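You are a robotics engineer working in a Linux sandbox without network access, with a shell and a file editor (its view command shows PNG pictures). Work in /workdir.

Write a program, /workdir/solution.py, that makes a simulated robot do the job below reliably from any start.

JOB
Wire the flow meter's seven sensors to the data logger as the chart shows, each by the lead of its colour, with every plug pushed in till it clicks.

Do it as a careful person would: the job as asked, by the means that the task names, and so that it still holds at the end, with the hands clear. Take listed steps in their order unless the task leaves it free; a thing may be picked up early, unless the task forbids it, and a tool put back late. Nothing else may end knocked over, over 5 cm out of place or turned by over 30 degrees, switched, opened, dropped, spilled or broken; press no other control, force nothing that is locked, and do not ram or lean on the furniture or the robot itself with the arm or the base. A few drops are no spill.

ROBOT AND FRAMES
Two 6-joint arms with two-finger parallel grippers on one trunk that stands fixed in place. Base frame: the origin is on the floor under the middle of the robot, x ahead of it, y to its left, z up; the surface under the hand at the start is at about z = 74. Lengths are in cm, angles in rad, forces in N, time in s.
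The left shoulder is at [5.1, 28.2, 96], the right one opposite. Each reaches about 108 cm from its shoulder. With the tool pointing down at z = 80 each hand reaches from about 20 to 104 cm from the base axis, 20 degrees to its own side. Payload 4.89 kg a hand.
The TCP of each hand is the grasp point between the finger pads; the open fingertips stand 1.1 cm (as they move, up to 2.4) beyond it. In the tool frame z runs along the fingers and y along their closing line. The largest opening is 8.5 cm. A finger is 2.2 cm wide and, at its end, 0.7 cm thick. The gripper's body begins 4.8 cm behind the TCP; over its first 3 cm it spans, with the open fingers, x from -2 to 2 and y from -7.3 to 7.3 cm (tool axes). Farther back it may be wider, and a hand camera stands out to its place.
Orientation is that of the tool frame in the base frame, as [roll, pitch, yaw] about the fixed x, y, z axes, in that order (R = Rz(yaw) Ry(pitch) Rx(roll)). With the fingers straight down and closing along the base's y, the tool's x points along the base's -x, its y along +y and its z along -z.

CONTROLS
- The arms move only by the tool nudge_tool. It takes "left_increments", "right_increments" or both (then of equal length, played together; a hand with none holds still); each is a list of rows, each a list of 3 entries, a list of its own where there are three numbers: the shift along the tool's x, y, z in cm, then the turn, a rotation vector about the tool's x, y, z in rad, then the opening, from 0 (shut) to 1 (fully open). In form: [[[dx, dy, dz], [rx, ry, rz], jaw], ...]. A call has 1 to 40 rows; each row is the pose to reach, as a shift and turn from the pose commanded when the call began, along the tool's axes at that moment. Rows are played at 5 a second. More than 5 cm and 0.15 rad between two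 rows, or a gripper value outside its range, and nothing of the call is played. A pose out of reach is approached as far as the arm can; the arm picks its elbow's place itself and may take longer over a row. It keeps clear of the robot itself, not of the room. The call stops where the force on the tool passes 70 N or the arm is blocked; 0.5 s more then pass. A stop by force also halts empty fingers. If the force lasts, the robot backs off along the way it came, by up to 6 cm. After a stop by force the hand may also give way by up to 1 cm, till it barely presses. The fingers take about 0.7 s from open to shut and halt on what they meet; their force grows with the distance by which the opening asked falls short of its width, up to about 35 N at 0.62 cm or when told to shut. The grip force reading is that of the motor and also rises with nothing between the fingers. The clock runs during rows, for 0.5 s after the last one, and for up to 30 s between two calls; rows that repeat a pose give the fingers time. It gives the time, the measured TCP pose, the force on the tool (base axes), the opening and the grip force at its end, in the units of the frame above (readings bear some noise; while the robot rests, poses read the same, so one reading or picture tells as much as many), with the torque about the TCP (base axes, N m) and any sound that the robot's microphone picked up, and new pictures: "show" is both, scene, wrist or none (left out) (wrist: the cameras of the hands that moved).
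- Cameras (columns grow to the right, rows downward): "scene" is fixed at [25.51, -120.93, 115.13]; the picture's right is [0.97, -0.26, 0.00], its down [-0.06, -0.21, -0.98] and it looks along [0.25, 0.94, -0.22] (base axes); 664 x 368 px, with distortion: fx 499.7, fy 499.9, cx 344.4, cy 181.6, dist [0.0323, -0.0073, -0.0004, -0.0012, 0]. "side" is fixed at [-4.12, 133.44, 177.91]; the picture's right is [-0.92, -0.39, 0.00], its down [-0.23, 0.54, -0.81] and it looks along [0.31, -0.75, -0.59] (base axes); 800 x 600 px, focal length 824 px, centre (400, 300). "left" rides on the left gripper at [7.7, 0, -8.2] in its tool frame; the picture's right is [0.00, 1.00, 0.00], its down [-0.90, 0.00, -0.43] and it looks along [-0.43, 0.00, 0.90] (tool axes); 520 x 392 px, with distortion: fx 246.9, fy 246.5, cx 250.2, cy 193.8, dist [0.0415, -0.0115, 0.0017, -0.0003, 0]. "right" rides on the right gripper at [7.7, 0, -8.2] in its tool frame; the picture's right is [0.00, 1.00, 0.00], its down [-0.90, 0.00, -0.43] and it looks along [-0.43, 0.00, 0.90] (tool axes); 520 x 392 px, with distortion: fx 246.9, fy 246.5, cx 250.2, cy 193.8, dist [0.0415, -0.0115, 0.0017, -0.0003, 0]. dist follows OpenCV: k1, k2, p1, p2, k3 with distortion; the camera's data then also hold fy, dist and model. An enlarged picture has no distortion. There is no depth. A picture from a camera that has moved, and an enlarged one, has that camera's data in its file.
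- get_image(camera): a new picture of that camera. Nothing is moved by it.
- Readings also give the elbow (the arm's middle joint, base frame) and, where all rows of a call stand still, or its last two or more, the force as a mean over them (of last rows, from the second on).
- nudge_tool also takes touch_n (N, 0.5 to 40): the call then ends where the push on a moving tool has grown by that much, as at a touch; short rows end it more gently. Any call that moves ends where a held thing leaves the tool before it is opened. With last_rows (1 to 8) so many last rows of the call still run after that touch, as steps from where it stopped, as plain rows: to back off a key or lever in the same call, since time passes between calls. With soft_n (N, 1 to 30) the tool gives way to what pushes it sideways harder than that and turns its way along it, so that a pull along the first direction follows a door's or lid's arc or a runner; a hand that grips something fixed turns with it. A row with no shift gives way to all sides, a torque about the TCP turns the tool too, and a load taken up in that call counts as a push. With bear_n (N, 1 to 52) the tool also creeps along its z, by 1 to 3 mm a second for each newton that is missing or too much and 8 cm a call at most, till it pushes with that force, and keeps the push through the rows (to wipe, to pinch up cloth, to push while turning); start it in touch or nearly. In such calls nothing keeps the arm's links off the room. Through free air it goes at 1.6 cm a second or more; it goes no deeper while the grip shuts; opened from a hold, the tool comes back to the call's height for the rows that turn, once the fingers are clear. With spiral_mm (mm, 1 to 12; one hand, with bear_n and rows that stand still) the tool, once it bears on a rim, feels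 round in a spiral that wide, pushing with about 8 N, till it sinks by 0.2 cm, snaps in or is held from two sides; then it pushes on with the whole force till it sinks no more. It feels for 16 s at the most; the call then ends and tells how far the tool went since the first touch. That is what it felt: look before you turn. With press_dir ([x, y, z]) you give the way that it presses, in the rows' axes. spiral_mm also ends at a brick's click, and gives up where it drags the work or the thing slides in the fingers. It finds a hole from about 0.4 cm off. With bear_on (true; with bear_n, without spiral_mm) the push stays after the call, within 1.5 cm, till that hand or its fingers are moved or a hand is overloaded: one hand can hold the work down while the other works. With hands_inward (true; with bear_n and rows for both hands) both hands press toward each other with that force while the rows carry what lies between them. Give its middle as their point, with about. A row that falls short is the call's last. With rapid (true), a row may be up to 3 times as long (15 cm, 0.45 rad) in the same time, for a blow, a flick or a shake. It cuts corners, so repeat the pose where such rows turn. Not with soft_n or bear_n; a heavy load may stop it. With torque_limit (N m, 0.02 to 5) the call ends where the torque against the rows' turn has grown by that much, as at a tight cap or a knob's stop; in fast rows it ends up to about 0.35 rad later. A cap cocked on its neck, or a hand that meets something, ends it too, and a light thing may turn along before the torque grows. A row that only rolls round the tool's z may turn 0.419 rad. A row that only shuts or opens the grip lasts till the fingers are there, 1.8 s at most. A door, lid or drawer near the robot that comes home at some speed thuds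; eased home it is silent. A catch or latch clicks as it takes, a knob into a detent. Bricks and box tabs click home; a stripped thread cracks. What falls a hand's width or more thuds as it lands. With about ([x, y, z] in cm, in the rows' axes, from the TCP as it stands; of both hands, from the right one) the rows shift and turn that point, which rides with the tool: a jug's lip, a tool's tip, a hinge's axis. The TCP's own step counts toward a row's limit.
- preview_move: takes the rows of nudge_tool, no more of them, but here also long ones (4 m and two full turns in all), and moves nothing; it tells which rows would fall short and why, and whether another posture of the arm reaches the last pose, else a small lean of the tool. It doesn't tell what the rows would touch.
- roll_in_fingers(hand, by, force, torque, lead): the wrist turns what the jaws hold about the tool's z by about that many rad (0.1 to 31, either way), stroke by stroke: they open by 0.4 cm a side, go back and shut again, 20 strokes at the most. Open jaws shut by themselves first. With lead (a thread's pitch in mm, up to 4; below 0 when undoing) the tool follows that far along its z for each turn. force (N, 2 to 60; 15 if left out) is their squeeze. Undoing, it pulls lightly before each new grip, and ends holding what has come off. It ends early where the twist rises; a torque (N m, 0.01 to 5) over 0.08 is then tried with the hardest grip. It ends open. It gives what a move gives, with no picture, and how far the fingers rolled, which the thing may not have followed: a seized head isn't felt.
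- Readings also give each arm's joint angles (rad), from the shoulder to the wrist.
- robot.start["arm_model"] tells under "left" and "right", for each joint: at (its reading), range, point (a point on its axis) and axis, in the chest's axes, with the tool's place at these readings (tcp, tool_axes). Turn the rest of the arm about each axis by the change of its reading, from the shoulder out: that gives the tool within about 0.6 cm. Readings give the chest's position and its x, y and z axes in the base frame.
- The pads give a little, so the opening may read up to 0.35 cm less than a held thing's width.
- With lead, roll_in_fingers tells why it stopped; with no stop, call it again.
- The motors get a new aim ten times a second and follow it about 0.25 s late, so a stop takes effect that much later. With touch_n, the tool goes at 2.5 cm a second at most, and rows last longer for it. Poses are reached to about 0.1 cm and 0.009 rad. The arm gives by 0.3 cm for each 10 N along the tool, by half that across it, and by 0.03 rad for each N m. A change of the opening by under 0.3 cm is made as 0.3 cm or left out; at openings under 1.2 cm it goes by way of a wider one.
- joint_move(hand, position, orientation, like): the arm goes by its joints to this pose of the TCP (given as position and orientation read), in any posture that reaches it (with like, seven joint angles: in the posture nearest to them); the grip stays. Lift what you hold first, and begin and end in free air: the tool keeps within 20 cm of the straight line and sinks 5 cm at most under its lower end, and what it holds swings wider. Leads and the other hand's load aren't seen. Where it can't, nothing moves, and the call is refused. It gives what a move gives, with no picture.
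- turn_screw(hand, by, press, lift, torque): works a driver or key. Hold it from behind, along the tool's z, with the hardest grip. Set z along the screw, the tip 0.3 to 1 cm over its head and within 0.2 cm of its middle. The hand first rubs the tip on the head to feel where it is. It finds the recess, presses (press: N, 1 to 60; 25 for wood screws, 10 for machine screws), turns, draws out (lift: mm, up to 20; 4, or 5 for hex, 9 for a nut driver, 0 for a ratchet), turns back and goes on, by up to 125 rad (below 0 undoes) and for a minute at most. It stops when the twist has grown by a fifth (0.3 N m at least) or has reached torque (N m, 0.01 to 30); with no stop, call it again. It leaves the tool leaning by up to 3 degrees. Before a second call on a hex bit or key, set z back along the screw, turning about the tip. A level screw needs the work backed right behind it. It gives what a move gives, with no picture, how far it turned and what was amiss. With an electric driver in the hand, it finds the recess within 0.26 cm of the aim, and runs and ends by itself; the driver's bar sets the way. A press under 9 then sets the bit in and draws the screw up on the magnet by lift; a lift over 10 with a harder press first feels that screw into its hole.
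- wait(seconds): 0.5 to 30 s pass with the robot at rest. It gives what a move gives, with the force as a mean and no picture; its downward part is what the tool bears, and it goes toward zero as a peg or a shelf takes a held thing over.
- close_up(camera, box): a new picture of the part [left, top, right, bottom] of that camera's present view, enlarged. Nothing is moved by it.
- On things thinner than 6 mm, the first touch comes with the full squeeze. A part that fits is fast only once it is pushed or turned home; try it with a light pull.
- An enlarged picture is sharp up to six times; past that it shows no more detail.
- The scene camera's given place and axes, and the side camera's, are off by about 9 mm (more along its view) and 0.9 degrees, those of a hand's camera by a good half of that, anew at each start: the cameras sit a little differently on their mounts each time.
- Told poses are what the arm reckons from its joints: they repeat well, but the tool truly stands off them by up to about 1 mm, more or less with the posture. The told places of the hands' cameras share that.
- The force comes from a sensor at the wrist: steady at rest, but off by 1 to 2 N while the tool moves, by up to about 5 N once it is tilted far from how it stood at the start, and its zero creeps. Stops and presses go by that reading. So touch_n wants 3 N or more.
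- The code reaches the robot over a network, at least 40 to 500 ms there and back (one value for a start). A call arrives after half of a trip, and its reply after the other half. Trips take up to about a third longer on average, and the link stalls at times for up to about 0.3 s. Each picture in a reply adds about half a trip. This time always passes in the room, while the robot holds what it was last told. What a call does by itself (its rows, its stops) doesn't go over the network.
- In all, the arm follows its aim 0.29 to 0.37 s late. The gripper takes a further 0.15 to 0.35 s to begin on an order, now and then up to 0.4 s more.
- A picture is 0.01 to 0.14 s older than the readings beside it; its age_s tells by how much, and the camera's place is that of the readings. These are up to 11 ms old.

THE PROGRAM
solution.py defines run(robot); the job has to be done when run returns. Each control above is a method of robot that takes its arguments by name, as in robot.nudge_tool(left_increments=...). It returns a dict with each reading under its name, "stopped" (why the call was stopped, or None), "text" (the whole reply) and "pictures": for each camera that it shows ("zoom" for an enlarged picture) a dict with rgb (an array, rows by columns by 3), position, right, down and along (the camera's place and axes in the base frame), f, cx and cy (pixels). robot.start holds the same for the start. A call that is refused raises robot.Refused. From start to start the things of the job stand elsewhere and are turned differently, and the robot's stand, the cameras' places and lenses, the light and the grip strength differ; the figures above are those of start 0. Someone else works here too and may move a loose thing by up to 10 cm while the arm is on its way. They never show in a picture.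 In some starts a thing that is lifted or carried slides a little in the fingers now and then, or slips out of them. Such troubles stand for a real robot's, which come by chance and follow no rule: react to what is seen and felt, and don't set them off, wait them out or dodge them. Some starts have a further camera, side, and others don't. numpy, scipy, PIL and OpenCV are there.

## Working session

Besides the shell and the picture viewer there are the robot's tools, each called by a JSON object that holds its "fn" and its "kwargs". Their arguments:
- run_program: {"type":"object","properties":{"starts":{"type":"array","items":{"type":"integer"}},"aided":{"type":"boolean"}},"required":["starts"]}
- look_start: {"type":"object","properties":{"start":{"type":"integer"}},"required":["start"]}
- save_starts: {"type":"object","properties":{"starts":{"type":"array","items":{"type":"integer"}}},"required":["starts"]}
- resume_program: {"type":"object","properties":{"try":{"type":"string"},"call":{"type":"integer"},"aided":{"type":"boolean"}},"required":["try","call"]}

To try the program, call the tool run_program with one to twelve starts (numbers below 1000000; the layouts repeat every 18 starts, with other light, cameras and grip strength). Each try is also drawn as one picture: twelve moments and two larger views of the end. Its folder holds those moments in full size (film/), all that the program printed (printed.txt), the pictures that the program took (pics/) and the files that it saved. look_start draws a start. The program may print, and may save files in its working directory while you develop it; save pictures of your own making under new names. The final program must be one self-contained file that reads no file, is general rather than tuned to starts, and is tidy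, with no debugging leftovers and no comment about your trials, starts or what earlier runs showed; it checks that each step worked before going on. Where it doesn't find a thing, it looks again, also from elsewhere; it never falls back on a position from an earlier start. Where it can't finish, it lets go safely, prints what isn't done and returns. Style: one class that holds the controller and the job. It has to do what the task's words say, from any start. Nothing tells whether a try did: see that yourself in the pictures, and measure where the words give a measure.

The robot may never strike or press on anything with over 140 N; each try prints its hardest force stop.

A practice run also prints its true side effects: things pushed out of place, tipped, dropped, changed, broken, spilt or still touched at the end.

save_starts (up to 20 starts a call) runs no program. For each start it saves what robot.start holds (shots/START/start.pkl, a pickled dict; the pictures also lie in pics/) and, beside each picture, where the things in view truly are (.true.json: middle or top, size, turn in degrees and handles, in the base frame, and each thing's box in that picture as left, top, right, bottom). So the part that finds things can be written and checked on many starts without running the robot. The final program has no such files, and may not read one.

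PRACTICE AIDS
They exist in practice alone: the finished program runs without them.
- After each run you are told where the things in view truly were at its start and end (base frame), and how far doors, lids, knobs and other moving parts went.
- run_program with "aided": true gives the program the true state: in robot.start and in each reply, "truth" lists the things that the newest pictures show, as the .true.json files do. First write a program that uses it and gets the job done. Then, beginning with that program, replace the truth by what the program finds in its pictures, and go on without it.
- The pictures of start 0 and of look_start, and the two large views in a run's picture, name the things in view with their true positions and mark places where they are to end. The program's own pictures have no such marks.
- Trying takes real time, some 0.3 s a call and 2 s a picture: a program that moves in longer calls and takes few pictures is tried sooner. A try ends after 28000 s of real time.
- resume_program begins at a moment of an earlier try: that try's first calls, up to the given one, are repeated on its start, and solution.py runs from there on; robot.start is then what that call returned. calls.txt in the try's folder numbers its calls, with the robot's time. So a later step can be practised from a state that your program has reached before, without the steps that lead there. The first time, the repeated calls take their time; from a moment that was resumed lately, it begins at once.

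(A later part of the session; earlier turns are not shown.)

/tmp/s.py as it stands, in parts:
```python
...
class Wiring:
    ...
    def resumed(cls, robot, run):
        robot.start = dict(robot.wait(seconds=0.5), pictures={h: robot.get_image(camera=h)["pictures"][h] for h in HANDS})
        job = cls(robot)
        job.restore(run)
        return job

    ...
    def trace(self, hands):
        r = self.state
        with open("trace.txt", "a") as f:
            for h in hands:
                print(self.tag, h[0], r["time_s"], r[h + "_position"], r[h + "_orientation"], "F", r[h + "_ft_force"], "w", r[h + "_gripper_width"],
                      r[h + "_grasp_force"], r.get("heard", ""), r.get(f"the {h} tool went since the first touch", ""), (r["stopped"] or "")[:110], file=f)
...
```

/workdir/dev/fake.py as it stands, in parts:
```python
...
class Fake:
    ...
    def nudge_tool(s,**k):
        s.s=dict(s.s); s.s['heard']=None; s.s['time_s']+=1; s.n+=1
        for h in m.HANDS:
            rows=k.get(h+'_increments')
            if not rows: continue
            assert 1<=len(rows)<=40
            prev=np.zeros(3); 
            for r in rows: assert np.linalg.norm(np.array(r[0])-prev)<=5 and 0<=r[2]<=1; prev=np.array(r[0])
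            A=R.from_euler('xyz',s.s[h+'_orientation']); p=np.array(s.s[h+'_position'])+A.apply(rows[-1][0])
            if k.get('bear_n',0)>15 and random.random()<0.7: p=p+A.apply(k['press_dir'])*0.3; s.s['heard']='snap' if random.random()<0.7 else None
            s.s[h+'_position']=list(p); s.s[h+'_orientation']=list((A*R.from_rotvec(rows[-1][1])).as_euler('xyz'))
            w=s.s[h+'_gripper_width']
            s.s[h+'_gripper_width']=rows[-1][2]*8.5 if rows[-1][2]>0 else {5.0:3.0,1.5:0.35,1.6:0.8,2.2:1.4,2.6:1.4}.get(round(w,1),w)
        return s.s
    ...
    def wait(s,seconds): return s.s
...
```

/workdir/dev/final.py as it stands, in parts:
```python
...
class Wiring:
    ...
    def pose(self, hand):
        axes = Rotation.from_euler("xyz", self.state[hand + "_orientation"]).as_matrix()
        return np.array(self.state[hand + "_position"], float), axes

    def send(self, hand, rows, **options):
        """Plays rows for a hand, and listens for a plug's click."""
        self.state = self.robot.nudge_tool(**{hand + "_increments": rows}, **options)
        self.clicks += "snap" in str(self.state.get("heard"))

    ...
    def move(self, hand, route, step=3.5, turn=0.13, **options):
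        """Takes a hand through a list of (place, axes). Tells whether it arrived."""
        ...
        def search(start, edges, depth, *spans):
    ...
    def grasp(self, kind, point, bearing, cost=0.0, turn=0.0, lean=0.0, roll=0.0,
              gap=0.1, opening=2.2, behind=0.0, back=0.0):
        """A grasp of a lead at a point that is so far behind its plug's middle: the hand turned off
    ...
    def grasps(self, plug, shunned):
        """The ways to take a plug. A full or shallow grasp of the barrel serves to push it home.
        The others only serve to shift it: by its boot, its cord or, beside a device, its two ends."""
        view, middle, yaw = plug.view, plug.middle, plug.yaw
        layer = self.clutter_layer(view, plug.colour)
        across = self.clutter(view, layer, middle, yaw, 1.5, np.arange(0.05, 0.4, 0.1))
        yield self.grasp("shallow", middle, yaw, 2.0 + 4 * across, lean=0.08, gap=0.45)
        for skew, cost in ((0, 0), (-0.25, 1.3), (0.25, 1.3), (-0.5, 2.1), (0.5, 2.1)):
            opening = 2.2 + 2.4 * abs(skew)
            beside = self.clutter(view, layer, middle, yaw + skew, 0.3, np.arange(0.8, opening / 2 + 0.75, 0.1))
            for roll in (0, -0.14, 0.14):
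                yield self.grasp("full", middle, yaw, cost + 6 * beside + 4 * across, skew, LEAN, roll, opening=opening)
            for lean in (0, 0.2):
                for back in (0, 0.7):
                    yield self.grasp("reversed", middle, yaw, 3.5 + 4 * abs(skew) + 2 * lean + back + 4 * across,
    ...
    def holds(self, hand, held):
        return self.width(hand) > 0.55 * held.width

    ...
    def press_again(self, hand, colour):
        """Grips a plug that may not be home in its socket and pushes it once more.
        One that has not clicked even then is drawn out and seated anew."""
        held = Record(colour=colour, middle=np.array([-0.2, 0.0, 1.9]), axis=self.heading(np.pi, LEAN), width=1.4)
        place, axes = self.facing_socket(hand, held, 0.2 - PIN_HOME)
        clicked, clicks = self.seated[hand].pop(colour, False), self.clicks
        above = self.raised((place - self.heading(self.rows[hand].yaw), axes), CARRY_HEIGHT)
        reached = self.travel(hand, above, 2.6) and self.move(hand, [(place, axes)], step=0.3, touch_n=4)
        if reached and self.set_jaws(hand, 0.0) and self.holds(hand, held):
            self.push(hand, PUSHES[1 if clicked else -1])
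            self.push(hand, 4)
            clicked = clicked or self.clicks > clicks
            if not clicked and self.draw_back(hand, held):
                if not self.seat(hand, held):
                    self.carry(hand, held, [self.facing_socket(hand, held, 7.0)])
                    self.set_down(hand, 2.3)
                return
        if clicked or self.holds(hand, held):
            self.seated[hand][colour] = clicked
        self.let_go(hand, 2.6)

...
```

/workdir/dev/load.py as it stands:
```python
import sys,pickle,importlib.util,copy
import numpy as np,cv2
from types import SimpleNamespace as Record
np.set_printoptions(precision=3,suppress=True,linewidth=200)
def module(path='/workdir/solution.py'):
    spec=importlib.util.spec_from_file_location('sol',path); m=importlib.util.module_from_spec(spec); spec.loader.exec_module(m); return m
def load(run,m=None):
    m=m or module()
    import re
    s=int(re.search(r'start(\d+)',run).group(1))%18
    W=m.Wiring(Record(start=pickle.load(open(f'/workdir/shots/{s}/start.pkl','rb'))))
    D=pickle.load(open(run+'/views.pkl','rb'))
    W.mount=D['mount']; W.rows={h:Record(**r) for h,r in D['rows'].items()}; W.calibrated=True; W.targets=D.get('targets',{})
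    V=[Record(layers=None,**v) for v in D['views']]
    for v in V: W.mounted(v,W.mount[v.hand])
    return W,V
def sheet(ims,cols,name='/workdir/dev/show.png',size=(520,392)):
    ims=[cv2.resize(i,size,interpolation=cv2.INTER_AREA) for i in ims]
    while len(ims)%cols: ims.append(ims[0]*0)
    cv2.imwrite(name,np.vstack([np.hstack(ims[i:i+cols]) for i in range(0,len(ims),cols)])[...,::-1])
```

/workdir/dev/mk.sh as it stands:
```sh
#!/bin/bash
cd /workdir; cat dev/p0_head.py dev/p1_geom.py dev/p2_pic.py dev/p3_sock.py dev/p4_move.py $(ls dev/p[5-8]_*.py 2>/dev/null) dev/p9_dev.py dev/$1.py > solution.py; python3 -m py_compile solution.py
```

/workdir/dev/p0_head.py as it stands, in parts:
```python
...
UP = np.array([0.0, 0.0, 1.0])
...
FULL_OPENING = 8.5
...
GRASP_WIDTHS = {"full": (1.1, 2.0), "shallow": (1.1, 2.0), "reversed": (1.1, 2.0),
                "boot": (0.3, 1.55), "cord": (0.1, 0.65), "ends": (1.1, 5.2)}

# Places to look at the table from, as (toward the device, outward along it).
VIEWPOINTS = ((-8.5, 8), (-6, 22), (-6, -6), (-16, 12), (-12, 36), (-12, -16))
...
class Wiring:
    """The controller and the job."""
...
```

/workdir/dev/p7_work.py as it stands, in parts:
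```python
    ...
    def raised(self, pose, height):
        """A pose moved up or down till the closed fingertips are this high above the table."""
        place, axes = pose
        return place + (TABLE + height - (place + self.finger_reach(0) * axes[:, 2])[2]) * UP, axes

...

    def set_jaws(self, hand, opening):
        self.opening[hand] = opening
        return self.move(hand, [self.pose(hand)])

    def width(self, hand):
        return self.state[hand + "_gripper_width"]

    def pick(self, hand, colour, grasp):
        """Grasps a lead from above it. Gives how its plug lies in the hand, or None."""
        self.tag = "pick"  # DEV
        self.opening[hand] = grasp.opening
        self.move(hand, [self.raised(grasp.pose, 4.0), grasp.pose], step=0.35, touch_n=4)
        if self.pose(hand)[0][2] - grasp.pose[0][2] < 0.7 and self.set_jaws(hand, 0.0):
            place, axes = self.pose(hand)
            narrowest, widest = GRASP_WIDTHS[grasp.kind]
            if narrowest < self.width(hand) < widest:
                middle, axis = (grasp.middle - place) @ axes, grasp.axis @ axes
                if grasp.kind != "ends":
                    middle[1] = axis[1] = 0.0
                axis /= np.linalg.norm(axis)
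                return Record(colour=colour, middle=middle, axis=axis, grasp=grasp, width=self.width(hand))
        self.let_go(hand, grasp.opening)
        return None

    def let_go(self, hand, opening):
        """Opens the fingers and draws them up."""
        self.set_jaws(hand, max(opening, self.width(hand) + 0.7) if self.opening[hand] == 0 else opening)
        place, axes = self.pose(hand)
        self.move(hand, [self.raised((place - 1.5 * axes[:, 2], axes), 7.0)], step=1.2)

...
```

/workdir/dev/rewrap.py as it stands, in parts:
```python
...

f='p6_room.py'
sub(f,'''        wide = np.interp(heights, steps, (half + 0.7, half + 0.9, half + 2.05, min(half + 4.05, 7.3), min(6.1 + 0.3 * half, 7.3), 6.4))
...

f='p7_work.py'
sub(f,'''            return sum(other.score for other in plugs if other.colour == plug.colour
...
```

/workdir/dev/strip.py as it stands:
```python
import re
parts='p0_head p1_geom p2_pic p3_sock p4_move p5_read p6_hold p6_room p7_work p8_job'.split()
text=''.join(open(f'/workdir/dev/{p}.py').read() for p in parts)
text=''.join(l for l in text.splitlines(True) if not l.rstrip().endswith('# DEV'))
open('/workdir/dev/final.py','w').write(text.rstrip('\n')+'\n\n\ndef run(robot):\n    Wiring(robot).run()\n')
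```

{"fn": "resume_program", "kwargs": {"try": "021_start106", "call": 252}}

```text
start 106: the program ran to its end; ended at 727 s after 4 calls; force stops 0; side effects: flow yellow lead b is still touched; picture: runs/037_start106/film.png
truly, at the start (base frame, cm): red lead middle [61.5, -19.4, 74.2]; red plug middle [62.0, 12.2, 74.7], turned -179.0 degrees; red plug middle [64.7, -50.9, 74.7], turned 2.0 degrees; yellow lead middle [71.0, 1.7, 74.2]; yellow plug middle [71.8, 33.6, 74.7], turned 179.0 degrees; yellow plug middle [70.6, -30.3, 74.7], turned -1.0 degrees; blue lead middle [78.1, -20.2, 74.2]; blue plug middle [81.2, 11.4, 74.7], turned 162.0 degrees; blue plug middle [78.1, -52.2, 74.7], turned 0.0 degrees; green lead middle [66.0, -12.1, 74.2]; green plug middle [67.4, 19.8, 74.7], turned 177.0 degrees; green plug middle [66.0, -44.0, 74.7], turned 7.0 degrees; white lead middle [76.6, -0.7, 74.2]; white plug middle [77.4, 31.3, 74.7], turned 178.0 degrees; white plug middle [75.8, -32.7, 74.7], turned -2.0 degrees; purple lead middle [63.3, -2.6, 74.3]
truly, at the end (base frame, cm): red lead middle [67.7, 5.9, 75.3]; red plug middle [81.0, 26.5, 77.6], turned 93.0 degrees; red plug middle [81.0, -14.7, 77.6], turned 93.0 degrees; yellow lead middle [69.9, 0.6, 74.7]; yellow plug middle [81.0, 22.0, 77.6], turned 92.0 degrees; yellow plug middle [71.0, -30.3, 74.8], turned 3.0 degrees; blue lead middle [69.9, -2.6, 75.2]; blue plug middle [81.0, 17.5, 77.6], turned 93.0 degrees; blue plug middle [81.0, -10.8, 77.6], turned 93.0 degrees; green lead middle [67.1, -11.5, 74.7]; green plug middle [81.0, 13.0, 77.6], turned 93.0 degrees; green plug middle [65.8, -42.7, 74.7], turned 8.0 degrees; white lead middle [75.9, -6.3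, 75.6]; white plug middle [81.0, 8.6, 77.6], turned 92.0 degrees; white plug middle [80.9, -18.6, 77.5], turned -97.0 degrees; purple lead middle [66.2, -15.5, 74.7]
[0, 0.06, -0.12] (1.88, 1.56, 1.24) 719.1 [70.66, -29.49, 77.09] [0.9, -0.5, 0.2] 1.51 9.7 
[0, 0.06, -0.12] (0.92,) 725.0 [70.66, -29.49, 77.09] [0.6, 0.3, -0.3] 1.43 17.8 
[0, 0.06, -0.12] (0,) 726.8 [70.77, -29.49, 77.82] [-1.0, 0.2, 13.1] 0.0 16.1
```

```bash
cd /workdir/dev; cat > t43.py <<'E'
import glob,re,numpy as np,collections
R=collections.defaultdict(list)
for run in sorted(glob.glob('/workdir/runs/01[2-8]_*')+glob.glob('/workdir/runs/02[02]_*')):
    try: L=open(run+'/trace.txt').read().splitlines()
    except: continue
    for i,l in enumerate(L):
        m=re.match(r"# ([\d.]+) take (\w+) .*\('(\w+)', ([\d.]+)",l)
        if not m: continue
        j=i+1; S=[]
        while j<len(L) and not re.match(r"# [\d.]+ (take|plugs)",L[j]): S.append(L[j]); j+=1
        P=[s for s in S if s.startswith('pick')]
        g=[k for k,s in enumerate(P) if float(re.search(r' w [\d.]+ ([\d.]+)',s).group(1))>10]
        if not g or g[0]==0: continue
        z=lambda s: float(re.search(r'\[[-\d.]+, [-\d.]+, ([\d.]+)\]',s).group(1))
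        w=float(re.search(r' w ([\d.]+)',P[g[0]]).group(1))
        H=[re.search(r'-> \[ *([-\d.]+) +([-\d.]+) +([-\d.]+) *\] \[ *[-\d.]+ +[-\d.]+ +([-\d.]+) *\] ([\d.]+)',s) for s in S if ' held ' in s and s.startswith('#')]
        R[m.group(3)].append(dict(run=run[-11:],t=m.group(1),z0=z(P[g[0]-1]),dz=z(P[g[0]])-z(P[g[0]-1]),w=w,lost=any('left the tool' in s for s in S),
            held=[float(x) for x in H[0].groups()] if H else None,click=any('snap' in s for s in S),touch='changed by' in P[g[0]-1]))
for k,S in R.items():
    print(k,len(S),'z0',np.percentile([s['z0'] for s in S],[0,10,50,90,100]).round(2),'lifted',sum(s['dz']>0.15 for s in S),'lost',sum(s['lost'] for s in S),'empty',sum(s['w']<0.1 for s in S),'touch',sum(s['touch'] for s in S))
for k in ('shallow','full'):
    S=R[k]; H=[s for s in S if s['held']]
    print(k,'held z',np.percentile([s['held'][2] for s in H],[0,5,50,95,100]),'axis',np.percentile([s['held'][3] for s in H],[0,5,50,95,100]),'noclick',sum(not s['click'] for s in H),len(H))
    for s in S:
        if s['dz']>0.15 or s['lost'] or not 1.3<s['w']<1.55 or (s['held'] and not s['click']): print('  ',s)
E
python3 t43.py | cut -c1-200
```

```text
full 937 z0 [76.59 76.66 76.71 76.78 77.25] lifted 0 lost 8 empty 0 touch 6
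shallow 161 z0 [76.9  76.94 76.98 77.03 77.08] lifted 1 lost 3 empty 0 touch 0
ends 170 z0 [77.08 77.23 77.36 77.41 77.91] lifted 27 lost 7 empty 11 touch 1
boot 34 z0 [76.81 76.84 76.88 76.92 77.02] lifted 0 lost 1 empty 0 touch 1
cord 33 z0 [76.39 76.4  76.43 76.49 76.78] lifted 0 lost 0 empty 0 touch 28
reversed 28 z0 [76.82 76.85 76.88 76.94 76.96] lifted 1 lost 0 empty 0 touch 0
shallow held z [1.86   2.1405 2.25   2.34   3.88  ] axis [-0.02    0.0305  0.08    0.1195  0.51  ] noclick 2 142
   {'run': '017_start70', 't': '531.5', 'z0': 77.02, 'dz': 0.0, 'w': 1.4, 'lost': True, 'held': None, 'click': False, 'touch': False}
   {'run': '018_start79', 't': '575.9', 'z0': 76.99, 'dz': 0.28000000000000114, 'w': 1.35, 'lost': False, 'held': [0.94, 0.12, 3.88, 0.51, 0.55], 'click': False, 'touch': False}
   {'run': '020_start98', 't': '318.9', 'z0': 77.08, 'dz': -0.010000000000005116, 'w': 1.4, 'lost': True, 'held': [0.11, -0.07, 1.86, -0.02, 0.77], 'click': False, 'touch': False}
   {'run': '22_start106', 't': '347.9', 'z0': 76.94, 'dz': 0.010000000000005116, 'w': 1.4, 'lost': True, 'held': None, 'click': False, 'touch': False}
full held z [0.86   1.86   2.     2.2515 3.18  ] axis [0.02 0.16 0.17 0.21 0.7 ] noclick 6 838
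   {'run': '/012_start7', 't': '476.4', 'z0': 76.71, 'dz': -0.009999999999990905, 'w': 1.4, 'lost': False, 'held': [0.75, 0.06, 1.27, 0.51, 0.89], 'click': False, 'touch': False}
   {'run': '013_start24', 't': '695.7', 'z0': 76.76, 'dz': -0.010000000000005116, 'w': 1.39, 'lost': True, 'held': None, 'click': False, 'touch': False}
   {'run': '013_start26', 't': '584.4', 'z0': 77.25, 'dz': 0.010000000000005116, 'w': 1.41, 'lost': False, 'held': [0.11, -0.11, 2.54, 0.17, 0.93], 'click': False, 'touch': True}
   {'run': '016_start52', 't': '730.8', 'z0': 76.68, 'dz': -0.010000000000005116, 'w': 1.4, 'lost': True, 'held': None, 'click': False, 'touch': False}
   {'run': '016_start52', 't': '751.5', 'z0': 76.7, 'dz': 0.0, 'w': 1.4, 'lost': True, 'held': None, 'click': False, 'touch': False}
   {'run': '017_start59', 't': '130.7', 'z0': 76.66, 'dz': 0.010000000000005116, 'w': 1.39, 'lost': True, 'held': None, 'click': False, 'touch': False}
   {'run': '017_start62', 't': '795.8', 'z0': 76.67, 'dz': 0.010000000000005116, 'w': 1.4, 'lost': False, 'held': [-0.15, 0.09, 2.03, 0.16, 0.59], 'click': False, 'touch': False}
   {'run': '017_start62', 't': '839.2', 'z0': 76.67, 'dz': 0.01999999999999602, 'w': 1.48, 'lost': False, 'held': [0.51, 0.15, 1.83, 0.24, 0.6], 'click': False, 'touch': False}
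   {'run': '017_start69', 't': '172.2', 'z0': 76.95, 'dz': 0.0, 'w': 1.44, 'lost': True, 'held': None, 'click': False, 'touch': False}
   {'run': '018_start80', 't': '471.6', 'z0': 76.7, 'dz': 0.0, 'w': 1.41, 'lost': True, 'held': None, 'click': False, 'touch': False}
   {'run': '018_start80', 't': '784.1', 'z0': 76.76, 'dz': 0.0, 'w': 1.41, 'lost': True, 'held': None, 'click': False, 'touch': False}
   {'run': '018_start82', 't': '587.5', 'z0': 76.72, 'dz': -0.010000000000005116, 'w': 1.4, 'lost': True, 'held': None, 'click': False, 'touch': False}
   {'run': '020_start96', 't': '863.5', 'z0': 77.24, 'dz': 0.0, 'w': 1.4, 'lost': False, 'held': [0.15, -0.12, 2.49, 0.17, 0.92], 'click': False, 'touch': True}
   {'run': '020_start98', 't': '376.9', 'z0': 76.92, 'dz': 0.0, 'w': 1.44, 'lost': False, 'held': [0.64, 0.12, 3.18, 0.7, 0.47], 'click': False, 'touch': False}
```

```bash
cd /workdir/dev; python3 - <<'E'
def sub(f,a,b):
    s=open(f).read(); assert s.count(a)==1,(f,a,s.count(a)); open(f,'w').write(s.replace(a,b))
sub('p0_head.py','''# Places to look at the table from''','''# The grasps of a barrel by its sides, and the openings by which the fingers close gently on it.
SIDE_GRASPS = ("full", "shallow", "reversed")
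GENTLE_CLOSING = (1.88, 1.56, 1.24, 0.9)

# Places to look at the table from''')
sub('p7_work.py','''    def set_jaws(self, hand, opening):
        self.opening[hand] = opening
        return self.move(hand, [self.pose(hand)])
''','''    def set_jaws(self, hand, *openings):
        """Takes the fingers through these openings. Tells whether the call ran to its end."""
        self.opening[hand] = openings[-1]
        self.send(hand, [[[0, 0, 0], [0, 0, 0], opening / FULL_OPENING] for opening in openings])
        return not self.state["stopped"]
''')
s=open('p7_work.py').read()
a=s.index('    def pick(self'); b=s.index('    def let_go(self')
s=s[:a]+'''    def grip(self, hand, kind):
        """Shuts the fingers in a kind of grasp. Gives the hand's pose as they took hold, or None. A barrel is
        squeezed hard only once it is off the table, where it could wedge under the fingertips."""
        narrowest, widest = GRASP_WIDTHS[kind]
        closing = GENTLE_CLOSING if kind in SIDE_GRASPS else (0.0,)
        if not (self.set_jaws(hand, *closing) and narrowest < self.width(hand) < widest):
            return None
        place, axes = self.pose(hand)
        if kind in SIDE_GRASPS:
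            lifted = self.move(hand, [(place + 1.2 * UP, axes)], step=0.4, touch_n=12)
            if not (lifted and self.set_jaws(hand, 0.0) and self.width(hand) > narrowest):
                return None
        return place, axes

    def pick(self, hand, colour, grasp):
        """Grasps a lead from above it. Gives how its plug lies in the hand, or None."""
        self.tag = "pick"  # DEV
        self.opening[hand] = grasp.opening
        self.move(hand, [self.raised(grasp.pose, 4.0), grasp.pose], step=0.35, touch_n=4)
        hold = self.pose(hand)[0][2] - grasp.pose[0][2] < 0.7 and self.grip(hand, grasp.kind)
        if not hold:
            self.let_go(hand, grasp.opening)
            return None
        place, axes = hold
        middle, axis = (grasp.middle - place) @ axes, grasp.axis @ axes
        if grasp.kind != "ends":
            middle[1] = axis[1] = 0.0
        axis /= np.linalg.norm(axis)
        return Record(colour=colour, middle=middle, axis=axis, grasp=grasp, width=self.width(hand))

'''+s[b:]
open('p7_work.py','w').write(s)
E
cat > x8.py <<'E'


def run(robot):
    k=int(open("/tmp/counter").read()); open("/tmp/counter","w").write(str(k+1))
    d=[[0,0,0],[0,0.12,0],[0,0.2,-0.08],[0,0.06,-0.12]][k]
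    job = Wiring.resumed(robot, "022_start106")
    robot.nudge_tool(right_increments=[[d,[0,0,0],2.2/8.5]])
    job.state = robot.wait(seconds=0.5)
    print(d, job.grip("right","shallow") is not None)
    print(open("trace.txt").read())
E
./mk.sh x8; echo 0 > /tmp/counter; grep -n "lifting" p*.py
```

```text
p7_work.py:159:    def lifting(self, hand, height):
p7_work.py:175:            route = [*self.lifting(hand, height), self.raised(goal, height)]
p7_work.py:201:        route = self.lifting(hand, CARRY_HEIGHT)
```

{"fn": "resume_program", "kwargs": {"try": "021_start106", "call": 252}}

```text
start 106: the program ran to its end; ended at 724 s after 6 calls; force stops 0; side effects: flow yellow lead b is still touched; flow orange lead is still touched; picture: runs/038_start106/film.png
truly, at the start (base frame, cm): red lead middle [61.5, -19.4, 74.2]; red plug middle [62.0, 12.2, 74.7], turned -179.0 degrees; red plug middle [64.7, -50.9, 74.7], turned 2.0 degrees; yellow lead middle [71.0, 1.7, 74.2]; yellow plug middle [71.8, 33.6, 74.7], turned 179.0 degrees; yellow plug middle [70.6, -30.3, 74.7], turned -1.0 degrees; blue lead middle [78.1, -20.2, 74.2]; blue plug middle [81.2, 11.4, 74.7], turned 162.0 degrees; blue plug middle [78.1, -52.2, 74.7], turned 0.0 degrees; green lead middle [66.0, -12.1, 74.2]; green plug middle [67.4, 19.8, 74.7], turned 177.0 degrees; green plug middle [66.0, -44.0, 74.7], turned 7.0 degrees; white lead middle [76.6, -0.7, 74.2]; white plug middle [77.4, 31.3, 74.7], turned 178.0 degrees; white plug middle [75.8, -32.7, 74.7], turned -2.0 degrees; purple lead middle [63.3, -2.6, 74.3]
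truly, at the end (base frame, cm): red lead middle [67.7, 5.9, 75.3]; red plug middle [81.0, 26.5, 77.6], turned 93.0 degrees; red plug middle [81.0, -14.7, 77.6], turned 93.0 degrees; yellow lead middle [69.9, 0.9, 74.7]; yellow plug middle [81.0, 22.0, 77.6], turned 93.0 degrees; yellow plug middle [70.5, -30.0, 74.8], turned 3.0 degrees; blue lead middle [69.9, -2.6, 75.2]; blue plug middle [81.0, 17.5, 77.6], turned 93.0 degrees; blue plug middle [81.0, -10.8, 77.6], turned 93.0 degrees; green lead middle [67.1, -11.5, 74.6]; green plug middle [81.0, 13.0, 77.6], turned 93.0 degrees; green plug middle [65.8, -42.7, 74.7], turned 8.0 degrees; white lead middle [75.9, -6.3, 75.6]; white plug middle [81.0, 8.6, 77.6], turned 92.0 degrees; white plug middle [80.9, -18.6, 77.5], turned -97.0 degrees; purple lead middle [66.2, -15.5, 74.7]
[0, 0, 0] False
 r 723.6 [70.59, -29.46, 77.01] [-3.138, 0.082, 1.639] F [-0.1, -0.6, 0.2] w 1.35 21.0   stopped in row 4 (right hand): the held thing left the tool; the commanded pose is now the measured one
```

{"fn": "resume_program", "kwargs": {"try": "021_start106", "call": 252}}

```text
start 106: the program ran to its end; ended at 732 s after 8 calls; force stops 0; side effects: flow yellow lead b is still touched; flow orange lead is still touched; picture: runs/039_start106/film.png
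truly, at the start (base frame, cm): red lead middle [61.5, -19.4, 74.2]; red plug middle [62.0, 12.2, 74.7], turned -179.0 degrees; red plug middle [64.7, -50.9, 74.7], turned 2.0 degrees; yellow lead middle [71.0, 1.7, 74.2]; yellow plug middle [71.8, 33.6, 74.7], turned 179.0 degrees; yellow plug middle [70.6, -30.3, 74.7], turned -1.0 degrees; blue lead middle [78.1, -20.2, 74.2]; blue plug middle [81.2, 11.4, 74.7], turned 162.0 degrees; blue plug middle [78.1, -52.2, 74.7], turned 0.0 degrees; green lead middle [66.0, -12.1, 74.2]; green plug middle [67.4, 19.8, 74.7], turned 177.0 degrees; green plug middle [66.0, -44.0, 74.7], turned 7.0 degrees; white lead middle [76.6, -0.7, 74.2]; white plug middle [77.4, 31.3, 74.7], turned 178.0 degrees; white plug middle [75.8, -32.7, 74.7], turned -2.0 degrees; purple lead middle [63.3, -2.6, 74.3]
truly, at the end (base frame, cm): red lead middle [67.7, 5.9, 75.3]; red plug middle [81.0, 26.5, 77.6], turned 93.0 degrees; red plug middle [81.0, -14.7, 77.6], turned 93.0 degrees; yellow lead middle [69.9, 1.0, 74.8]; yellow plug middle [81.0, 22.0, 77.6], turned 92.0 degrees; yellow plug middle [70.7, -29.8, 75.9], turned 4.0 degrees; blue lead middle [69.9, -2.6, 75.2]; blue plug middle [81.0, 17.5, 77.6], turned 93.0 degrees; blue plug middle [81.0, -10.8, 77.6], turned 93.0 degrees; green lead middle [67.1, -11.4, 74.7]; green plug middle [81.0, 13.0, 77.6], turned 93.0 degrees; green plug middle [65.8, -42.7, 74.7], turned 8.0 degrees; white lead middle [75.9, -6.3, 75.6]; white plug middle [81.0, 8.6, 77.6], turned 92.0 degrees; white plug middle [80.9, -18.6, 77.5], turned -97.0 degrees; purple lead middle [66.2, -15.5, 74.7]
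[0, 0.12, 0] True
 r 727.5 [70.63, -29.47, 77.0] [-3.137, 0.082, 1.639] F [-2.0, -0.4, 0.8] w 1.43 20.2   
 r 729.3 [70.73, -29.53, 78.18] [-3.138, 0.082, 1.639] F [-0.8, -0.8, -1.4] w 1.43 19.5   
 r 732.0 [70.75, -29.49, 78.19] [-3.136, 0.082, 1.637] F [0.6, -0.6, 0.0] w 1.35 34.9
```

{"fn": "resume_program", "kwargs": {"try": "021_start106", "call": 252}}

```text
start 106: the program ran to its end; ended at 732 s after 8 calls; force stops 0; side effects: flow yellow lead b is still touched; flow orange lead is still touched; picture: runs/040_start106/film.png
truly, at the start (base frame, cm): red lead middle [61.5, -19.4, 74.2]; red plug middle [62.0, 12.2, 74.7], turned -179.0 degrees; red plug middle [64.7, -50.9, 74.7], turned 2.0 degrees; yellow lead middle [71.0, 1.7, 74.2]; yellow plug middle [71.8, 33.6, 74.7], turned 179.0 degrees; yellow plug middle [70.6, -30.3, 74.7], turned -1.0 degrees; blue lead middle [78.1, -20.2, 74.2]; blue plug middle [81.2, 11.4, 74.7], turned 162.0 degrees; blue plug middle [78.1, -52.2, 74.7], turned 0.0 degrees; green lead middle [66.0, -12.1, 74.2]; green plug middle [67.4, 19.8, 74.7], turned 177.0 degrees; green plug middle [66.0, -44.0, 74.7], turned 7.0 degrees; white lead middle [76.6, -0.7, 74.2]; white plug middle [77.4, 31.3, 74.7], turned 178.0 degrees; white plug middle [75.8, -32.7, 74.7], turned -2.0 degrees; purple lead middle [63.3, -2.6, 74.3]
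truly, at the end (base frame, cm): red lead middle [67.7, 5.9, 75.3]; red plug middle [81.0, 26.5, 77.6], turned 93.0 degrees; red plug middle [81.0, -14.7, 77.6], turned 93.0 degrees; yellow lead middle [70.0, 1.0, 74.8]; yellow plug middle [81.0, 22.0, 77.6], turned 92.0 degrees; yellow plug middle [70.7, -29.8, 75.9], turned 4.0 degrees; blue lead middle [69.9, -2.6, 75.2]; blue plug middle [81.0, 17.5, 77.6], turned 93.0 degrees; blue plug middle [81.0, -10.8, 77.6], turned 93.0 degrees; green lead middle [67.1, -11.5, 74.6]; green plug middle [81.0, 13.0, 77.6], turned 93.0 degrees; green plug middle [65.8, -42.8, 74.7], turned 8.0 degrees; white lead middle [75.9, -6.3, 75.6]; white plug middle [81.0, 8.6, 77.6], turned 92.0 degrees; white plug middle [80.9, -18.6, 77.5], turned -97.0 degrees; purple lead middle [66.2, -15.5, 74.7]
[0, 0.2, -0.08] True
 r 727.5 [70.76, -29.44, 77.09] [-3.138, 0.08, 1.639] F [0.2, 1.5, -0.7] w 1.4 15.6   
 r 729.3 [70.77, -29.42, 78.24] [-3.136, 0.082, 1.639] F [-0.1, 1.1, -1.8] w 1.35 16.1   
 r 731.6 [70.79, -29.47, 78.25] [-3.137, 0.08, 1.638] F [0.2, 1.0, -0.8] w 1.4 35.4
```

{"fn": "resume_program", "kwargs": {"try": "021_start106", "call": 252}}

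```text
start 106: the program ran to its end; ended at 731 s after 8 calls; force stops 0; side effects: none; picture: runs/041_start106/film.png
truly, at the start (base frame, cm): red lead middle [61.5, -19.4, 74.2]; red plug middle [62.0, 12.2, 74.7], turned -179.0 degrees; red plug middle [64.7, -50.9, 74.7], turned 2.0 degrees; yellow lead middle [71.0, 1.7, 74.2]; yellow plug middle [71.8, 33.6, 74.7], turned 179.0 degrees; yellow plug middle [70.6, -30.3, 74.7], turned -1.0 degrees; blue lead middle [78.1, -20.2, 74.2]; blue plug middle [81.2, 11.4, 74.7], turned 162.0 degrees; blue plug middle [78.1, -52.2, 74.7], turned 0.0 degrees; green lead middle [66.0, -12.1, 74.2]; green plug middle [67.4, 19.8, 74.7], turned 177.0 degrees; green plug middle [66.0, -44.0, 74.7], turned 7.0 degrees; white lead middle [76.6, -0.7, 74.2]; white plug middle [77.4, 31.3, 74.7], turned 178.0 degrees; white plug middle [75.8, -32.7, 74.7], turned -2.0 degrees; purple lead middle [63.3, -2.6, 74.3]
truly, at the end (base frame, cm): red lead middle [67.7, 6.0, 75.3]; red plug middle [81.0, 26.5, 77.6], turned 93.0 degrees; red plug middle [81.0, -14.7, 77.6], turned 93.0 degrees; yellow lead middle [69.9, 1.0, 74.7]; yellow plug middle [81.0, 22.0, 77.6], turned 92.0 degrees; yellow plug middle [69.6, -29.9, 74.7], turned -3.0 degrees; blue lead middle [69.9, -2.6, 75.2]; blue plug middle [81.0, 17.5, 77.6], turned 93.0 degrees; blue plug middle [81.0, -10.8, 77.6], turned 93.0 degrees; green lead middle [67.1, -11.4, 74.6]; green plug middle [81.0, 13.0, 77.6], turned 93.0 degrees; green plug middle [65.8, -42.7, 74.7], turned 8.0 degrees; white lead middle [75.9, -6.2, 75.6]; white plug middle [81.0, 8.6, 77.6], turned 92.0 degrees; white plug middle [80.9, -18.6, 77.5], turned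 -97.0 degrees; purple lead middle [66.2, -15.5, 74.7]
[0, 0.06, -0.12] False
 r 727.5 [70.63, -29.5, 77.12] [-3.138, 0.082, 1.639] F [0.3, -0.6, 0.1] w 1.43 17.7   
 r 729.3 [70.65, -29.5, 78.32] [-3.138, 0.082, 1.639] F [0.7, -0.4, -0.2] w 0.92 0.1   
 r 730.7 [70.65, -29.5, 78.33] [-3.138, 0.082, 1.639] F [0.9, -0.3, -0.2] w 0.0 26.4
```

```bash
cd /workdir/dev; python3 - <<'E'
def sub(f,a,b):
    s=open(f).read(); assert s.count(a)==1,(f,a,s.count(a)); open(f,'w').write(s.replace(a,b))
sub('p7_work.py','''        """Takes the fingers through these openings. Tells whether the call ran to its end."""
        self.opening[hand] = openings[-1]
        self.send(hand, [[[0, 0, 0], [0, 0, 0], opening / FULL_OPENING] for opening in openings])
        return not self.state["stopped"]
''','''        """Takes the fingers through these openings. Gives the width at which they come to rest."""
        self.opening[hand] = openings[-1]
        self.send(hand, [[[0, 0, 0], [0, 0, 0], opening / FULL_OPENING] for opening in openings])
        return self.width(hand)
''')
sub('p7_work.py','''        if not (self.set_jaws(hand, *closing) and narrowest < self.width(hand) < widest):
''','''        if not narrowest < self.set_jaws(hand, *closing) < widest:
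''')
sub('p7_work.py','''            lifted = self.move(hand, [(place + 1.2 * UP, axes)], step=0.4, touch_n=12)
            if not (lifted and self.set_jaws(hand, 0.0) and self.width(hand) > narrowest):
''','''            self.move(hand, [(place + 1.2 * UP, axes)], step=0.4, touch_n=12)
            if self.width(hand) < narrowest or self.set_jaws(hand, 0.0) < narrowest:
''')
sub('p7_work.py','''        if reached and self.set_jaws(hand, 0.0) and self.holds(hand, held):
''','''        if reached and self.set_jaws(hand, *GENTLE_CLOSING, 0.0) > GRASP_WIDTHS["full"][0]:
''')
sub('p6_room.py','lean=0.08, gap=0.45)','lean=0.08, gap=0.37)')
E
./mk.sh x3; python3 strip.py; awk 'length>120' final.py; timeout 250 python3 fake.py 020_start84 1 2>&1 | tail -3 | cut -c1-600
```

```text
Not clicked home in the flow meter: red, orange, yellow, green, blue, purple, white.
Not clicked home in the data logger: red, orange, yellow, green, blue, purple, white.
481
```

```bash
cd /workdir/dev; sed -i 's/rows\[-1\]\[2\]\*8.5 if rows\[-1\]\[2\]>0 else/rows[-1][2]*8.5 if rows[-1][2]>0.12 else/' fake.py; timeout 250 python3 fake.py 020_start84 1 2>&1 | tail -3 | cut -c1-600
```

```text
los+ lwc] lpf+ lwf+ lbe> lbe> lbe> lbe> lbf+ lgs+ lrf+ lyf+ rr? rbr> rbr> rrb] rrb] rbr> rrc> rrb] rw? rwc] rwc> rwc] rwc] rbr> rb? rbr> rbb> rrb> rpe] rrb> ro? rob] rys+ roc> rof+ rgs+ rpf+ rwe> rbf+ rwb> rrc> rwe> rrc> rwc> rrc> rwe> rrc> rwe> rrf+ rwe> !rw 0.08 All seven plugs have clicked home in the flow meter.
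All seven plugs have clicked home in the data logger.
584
```

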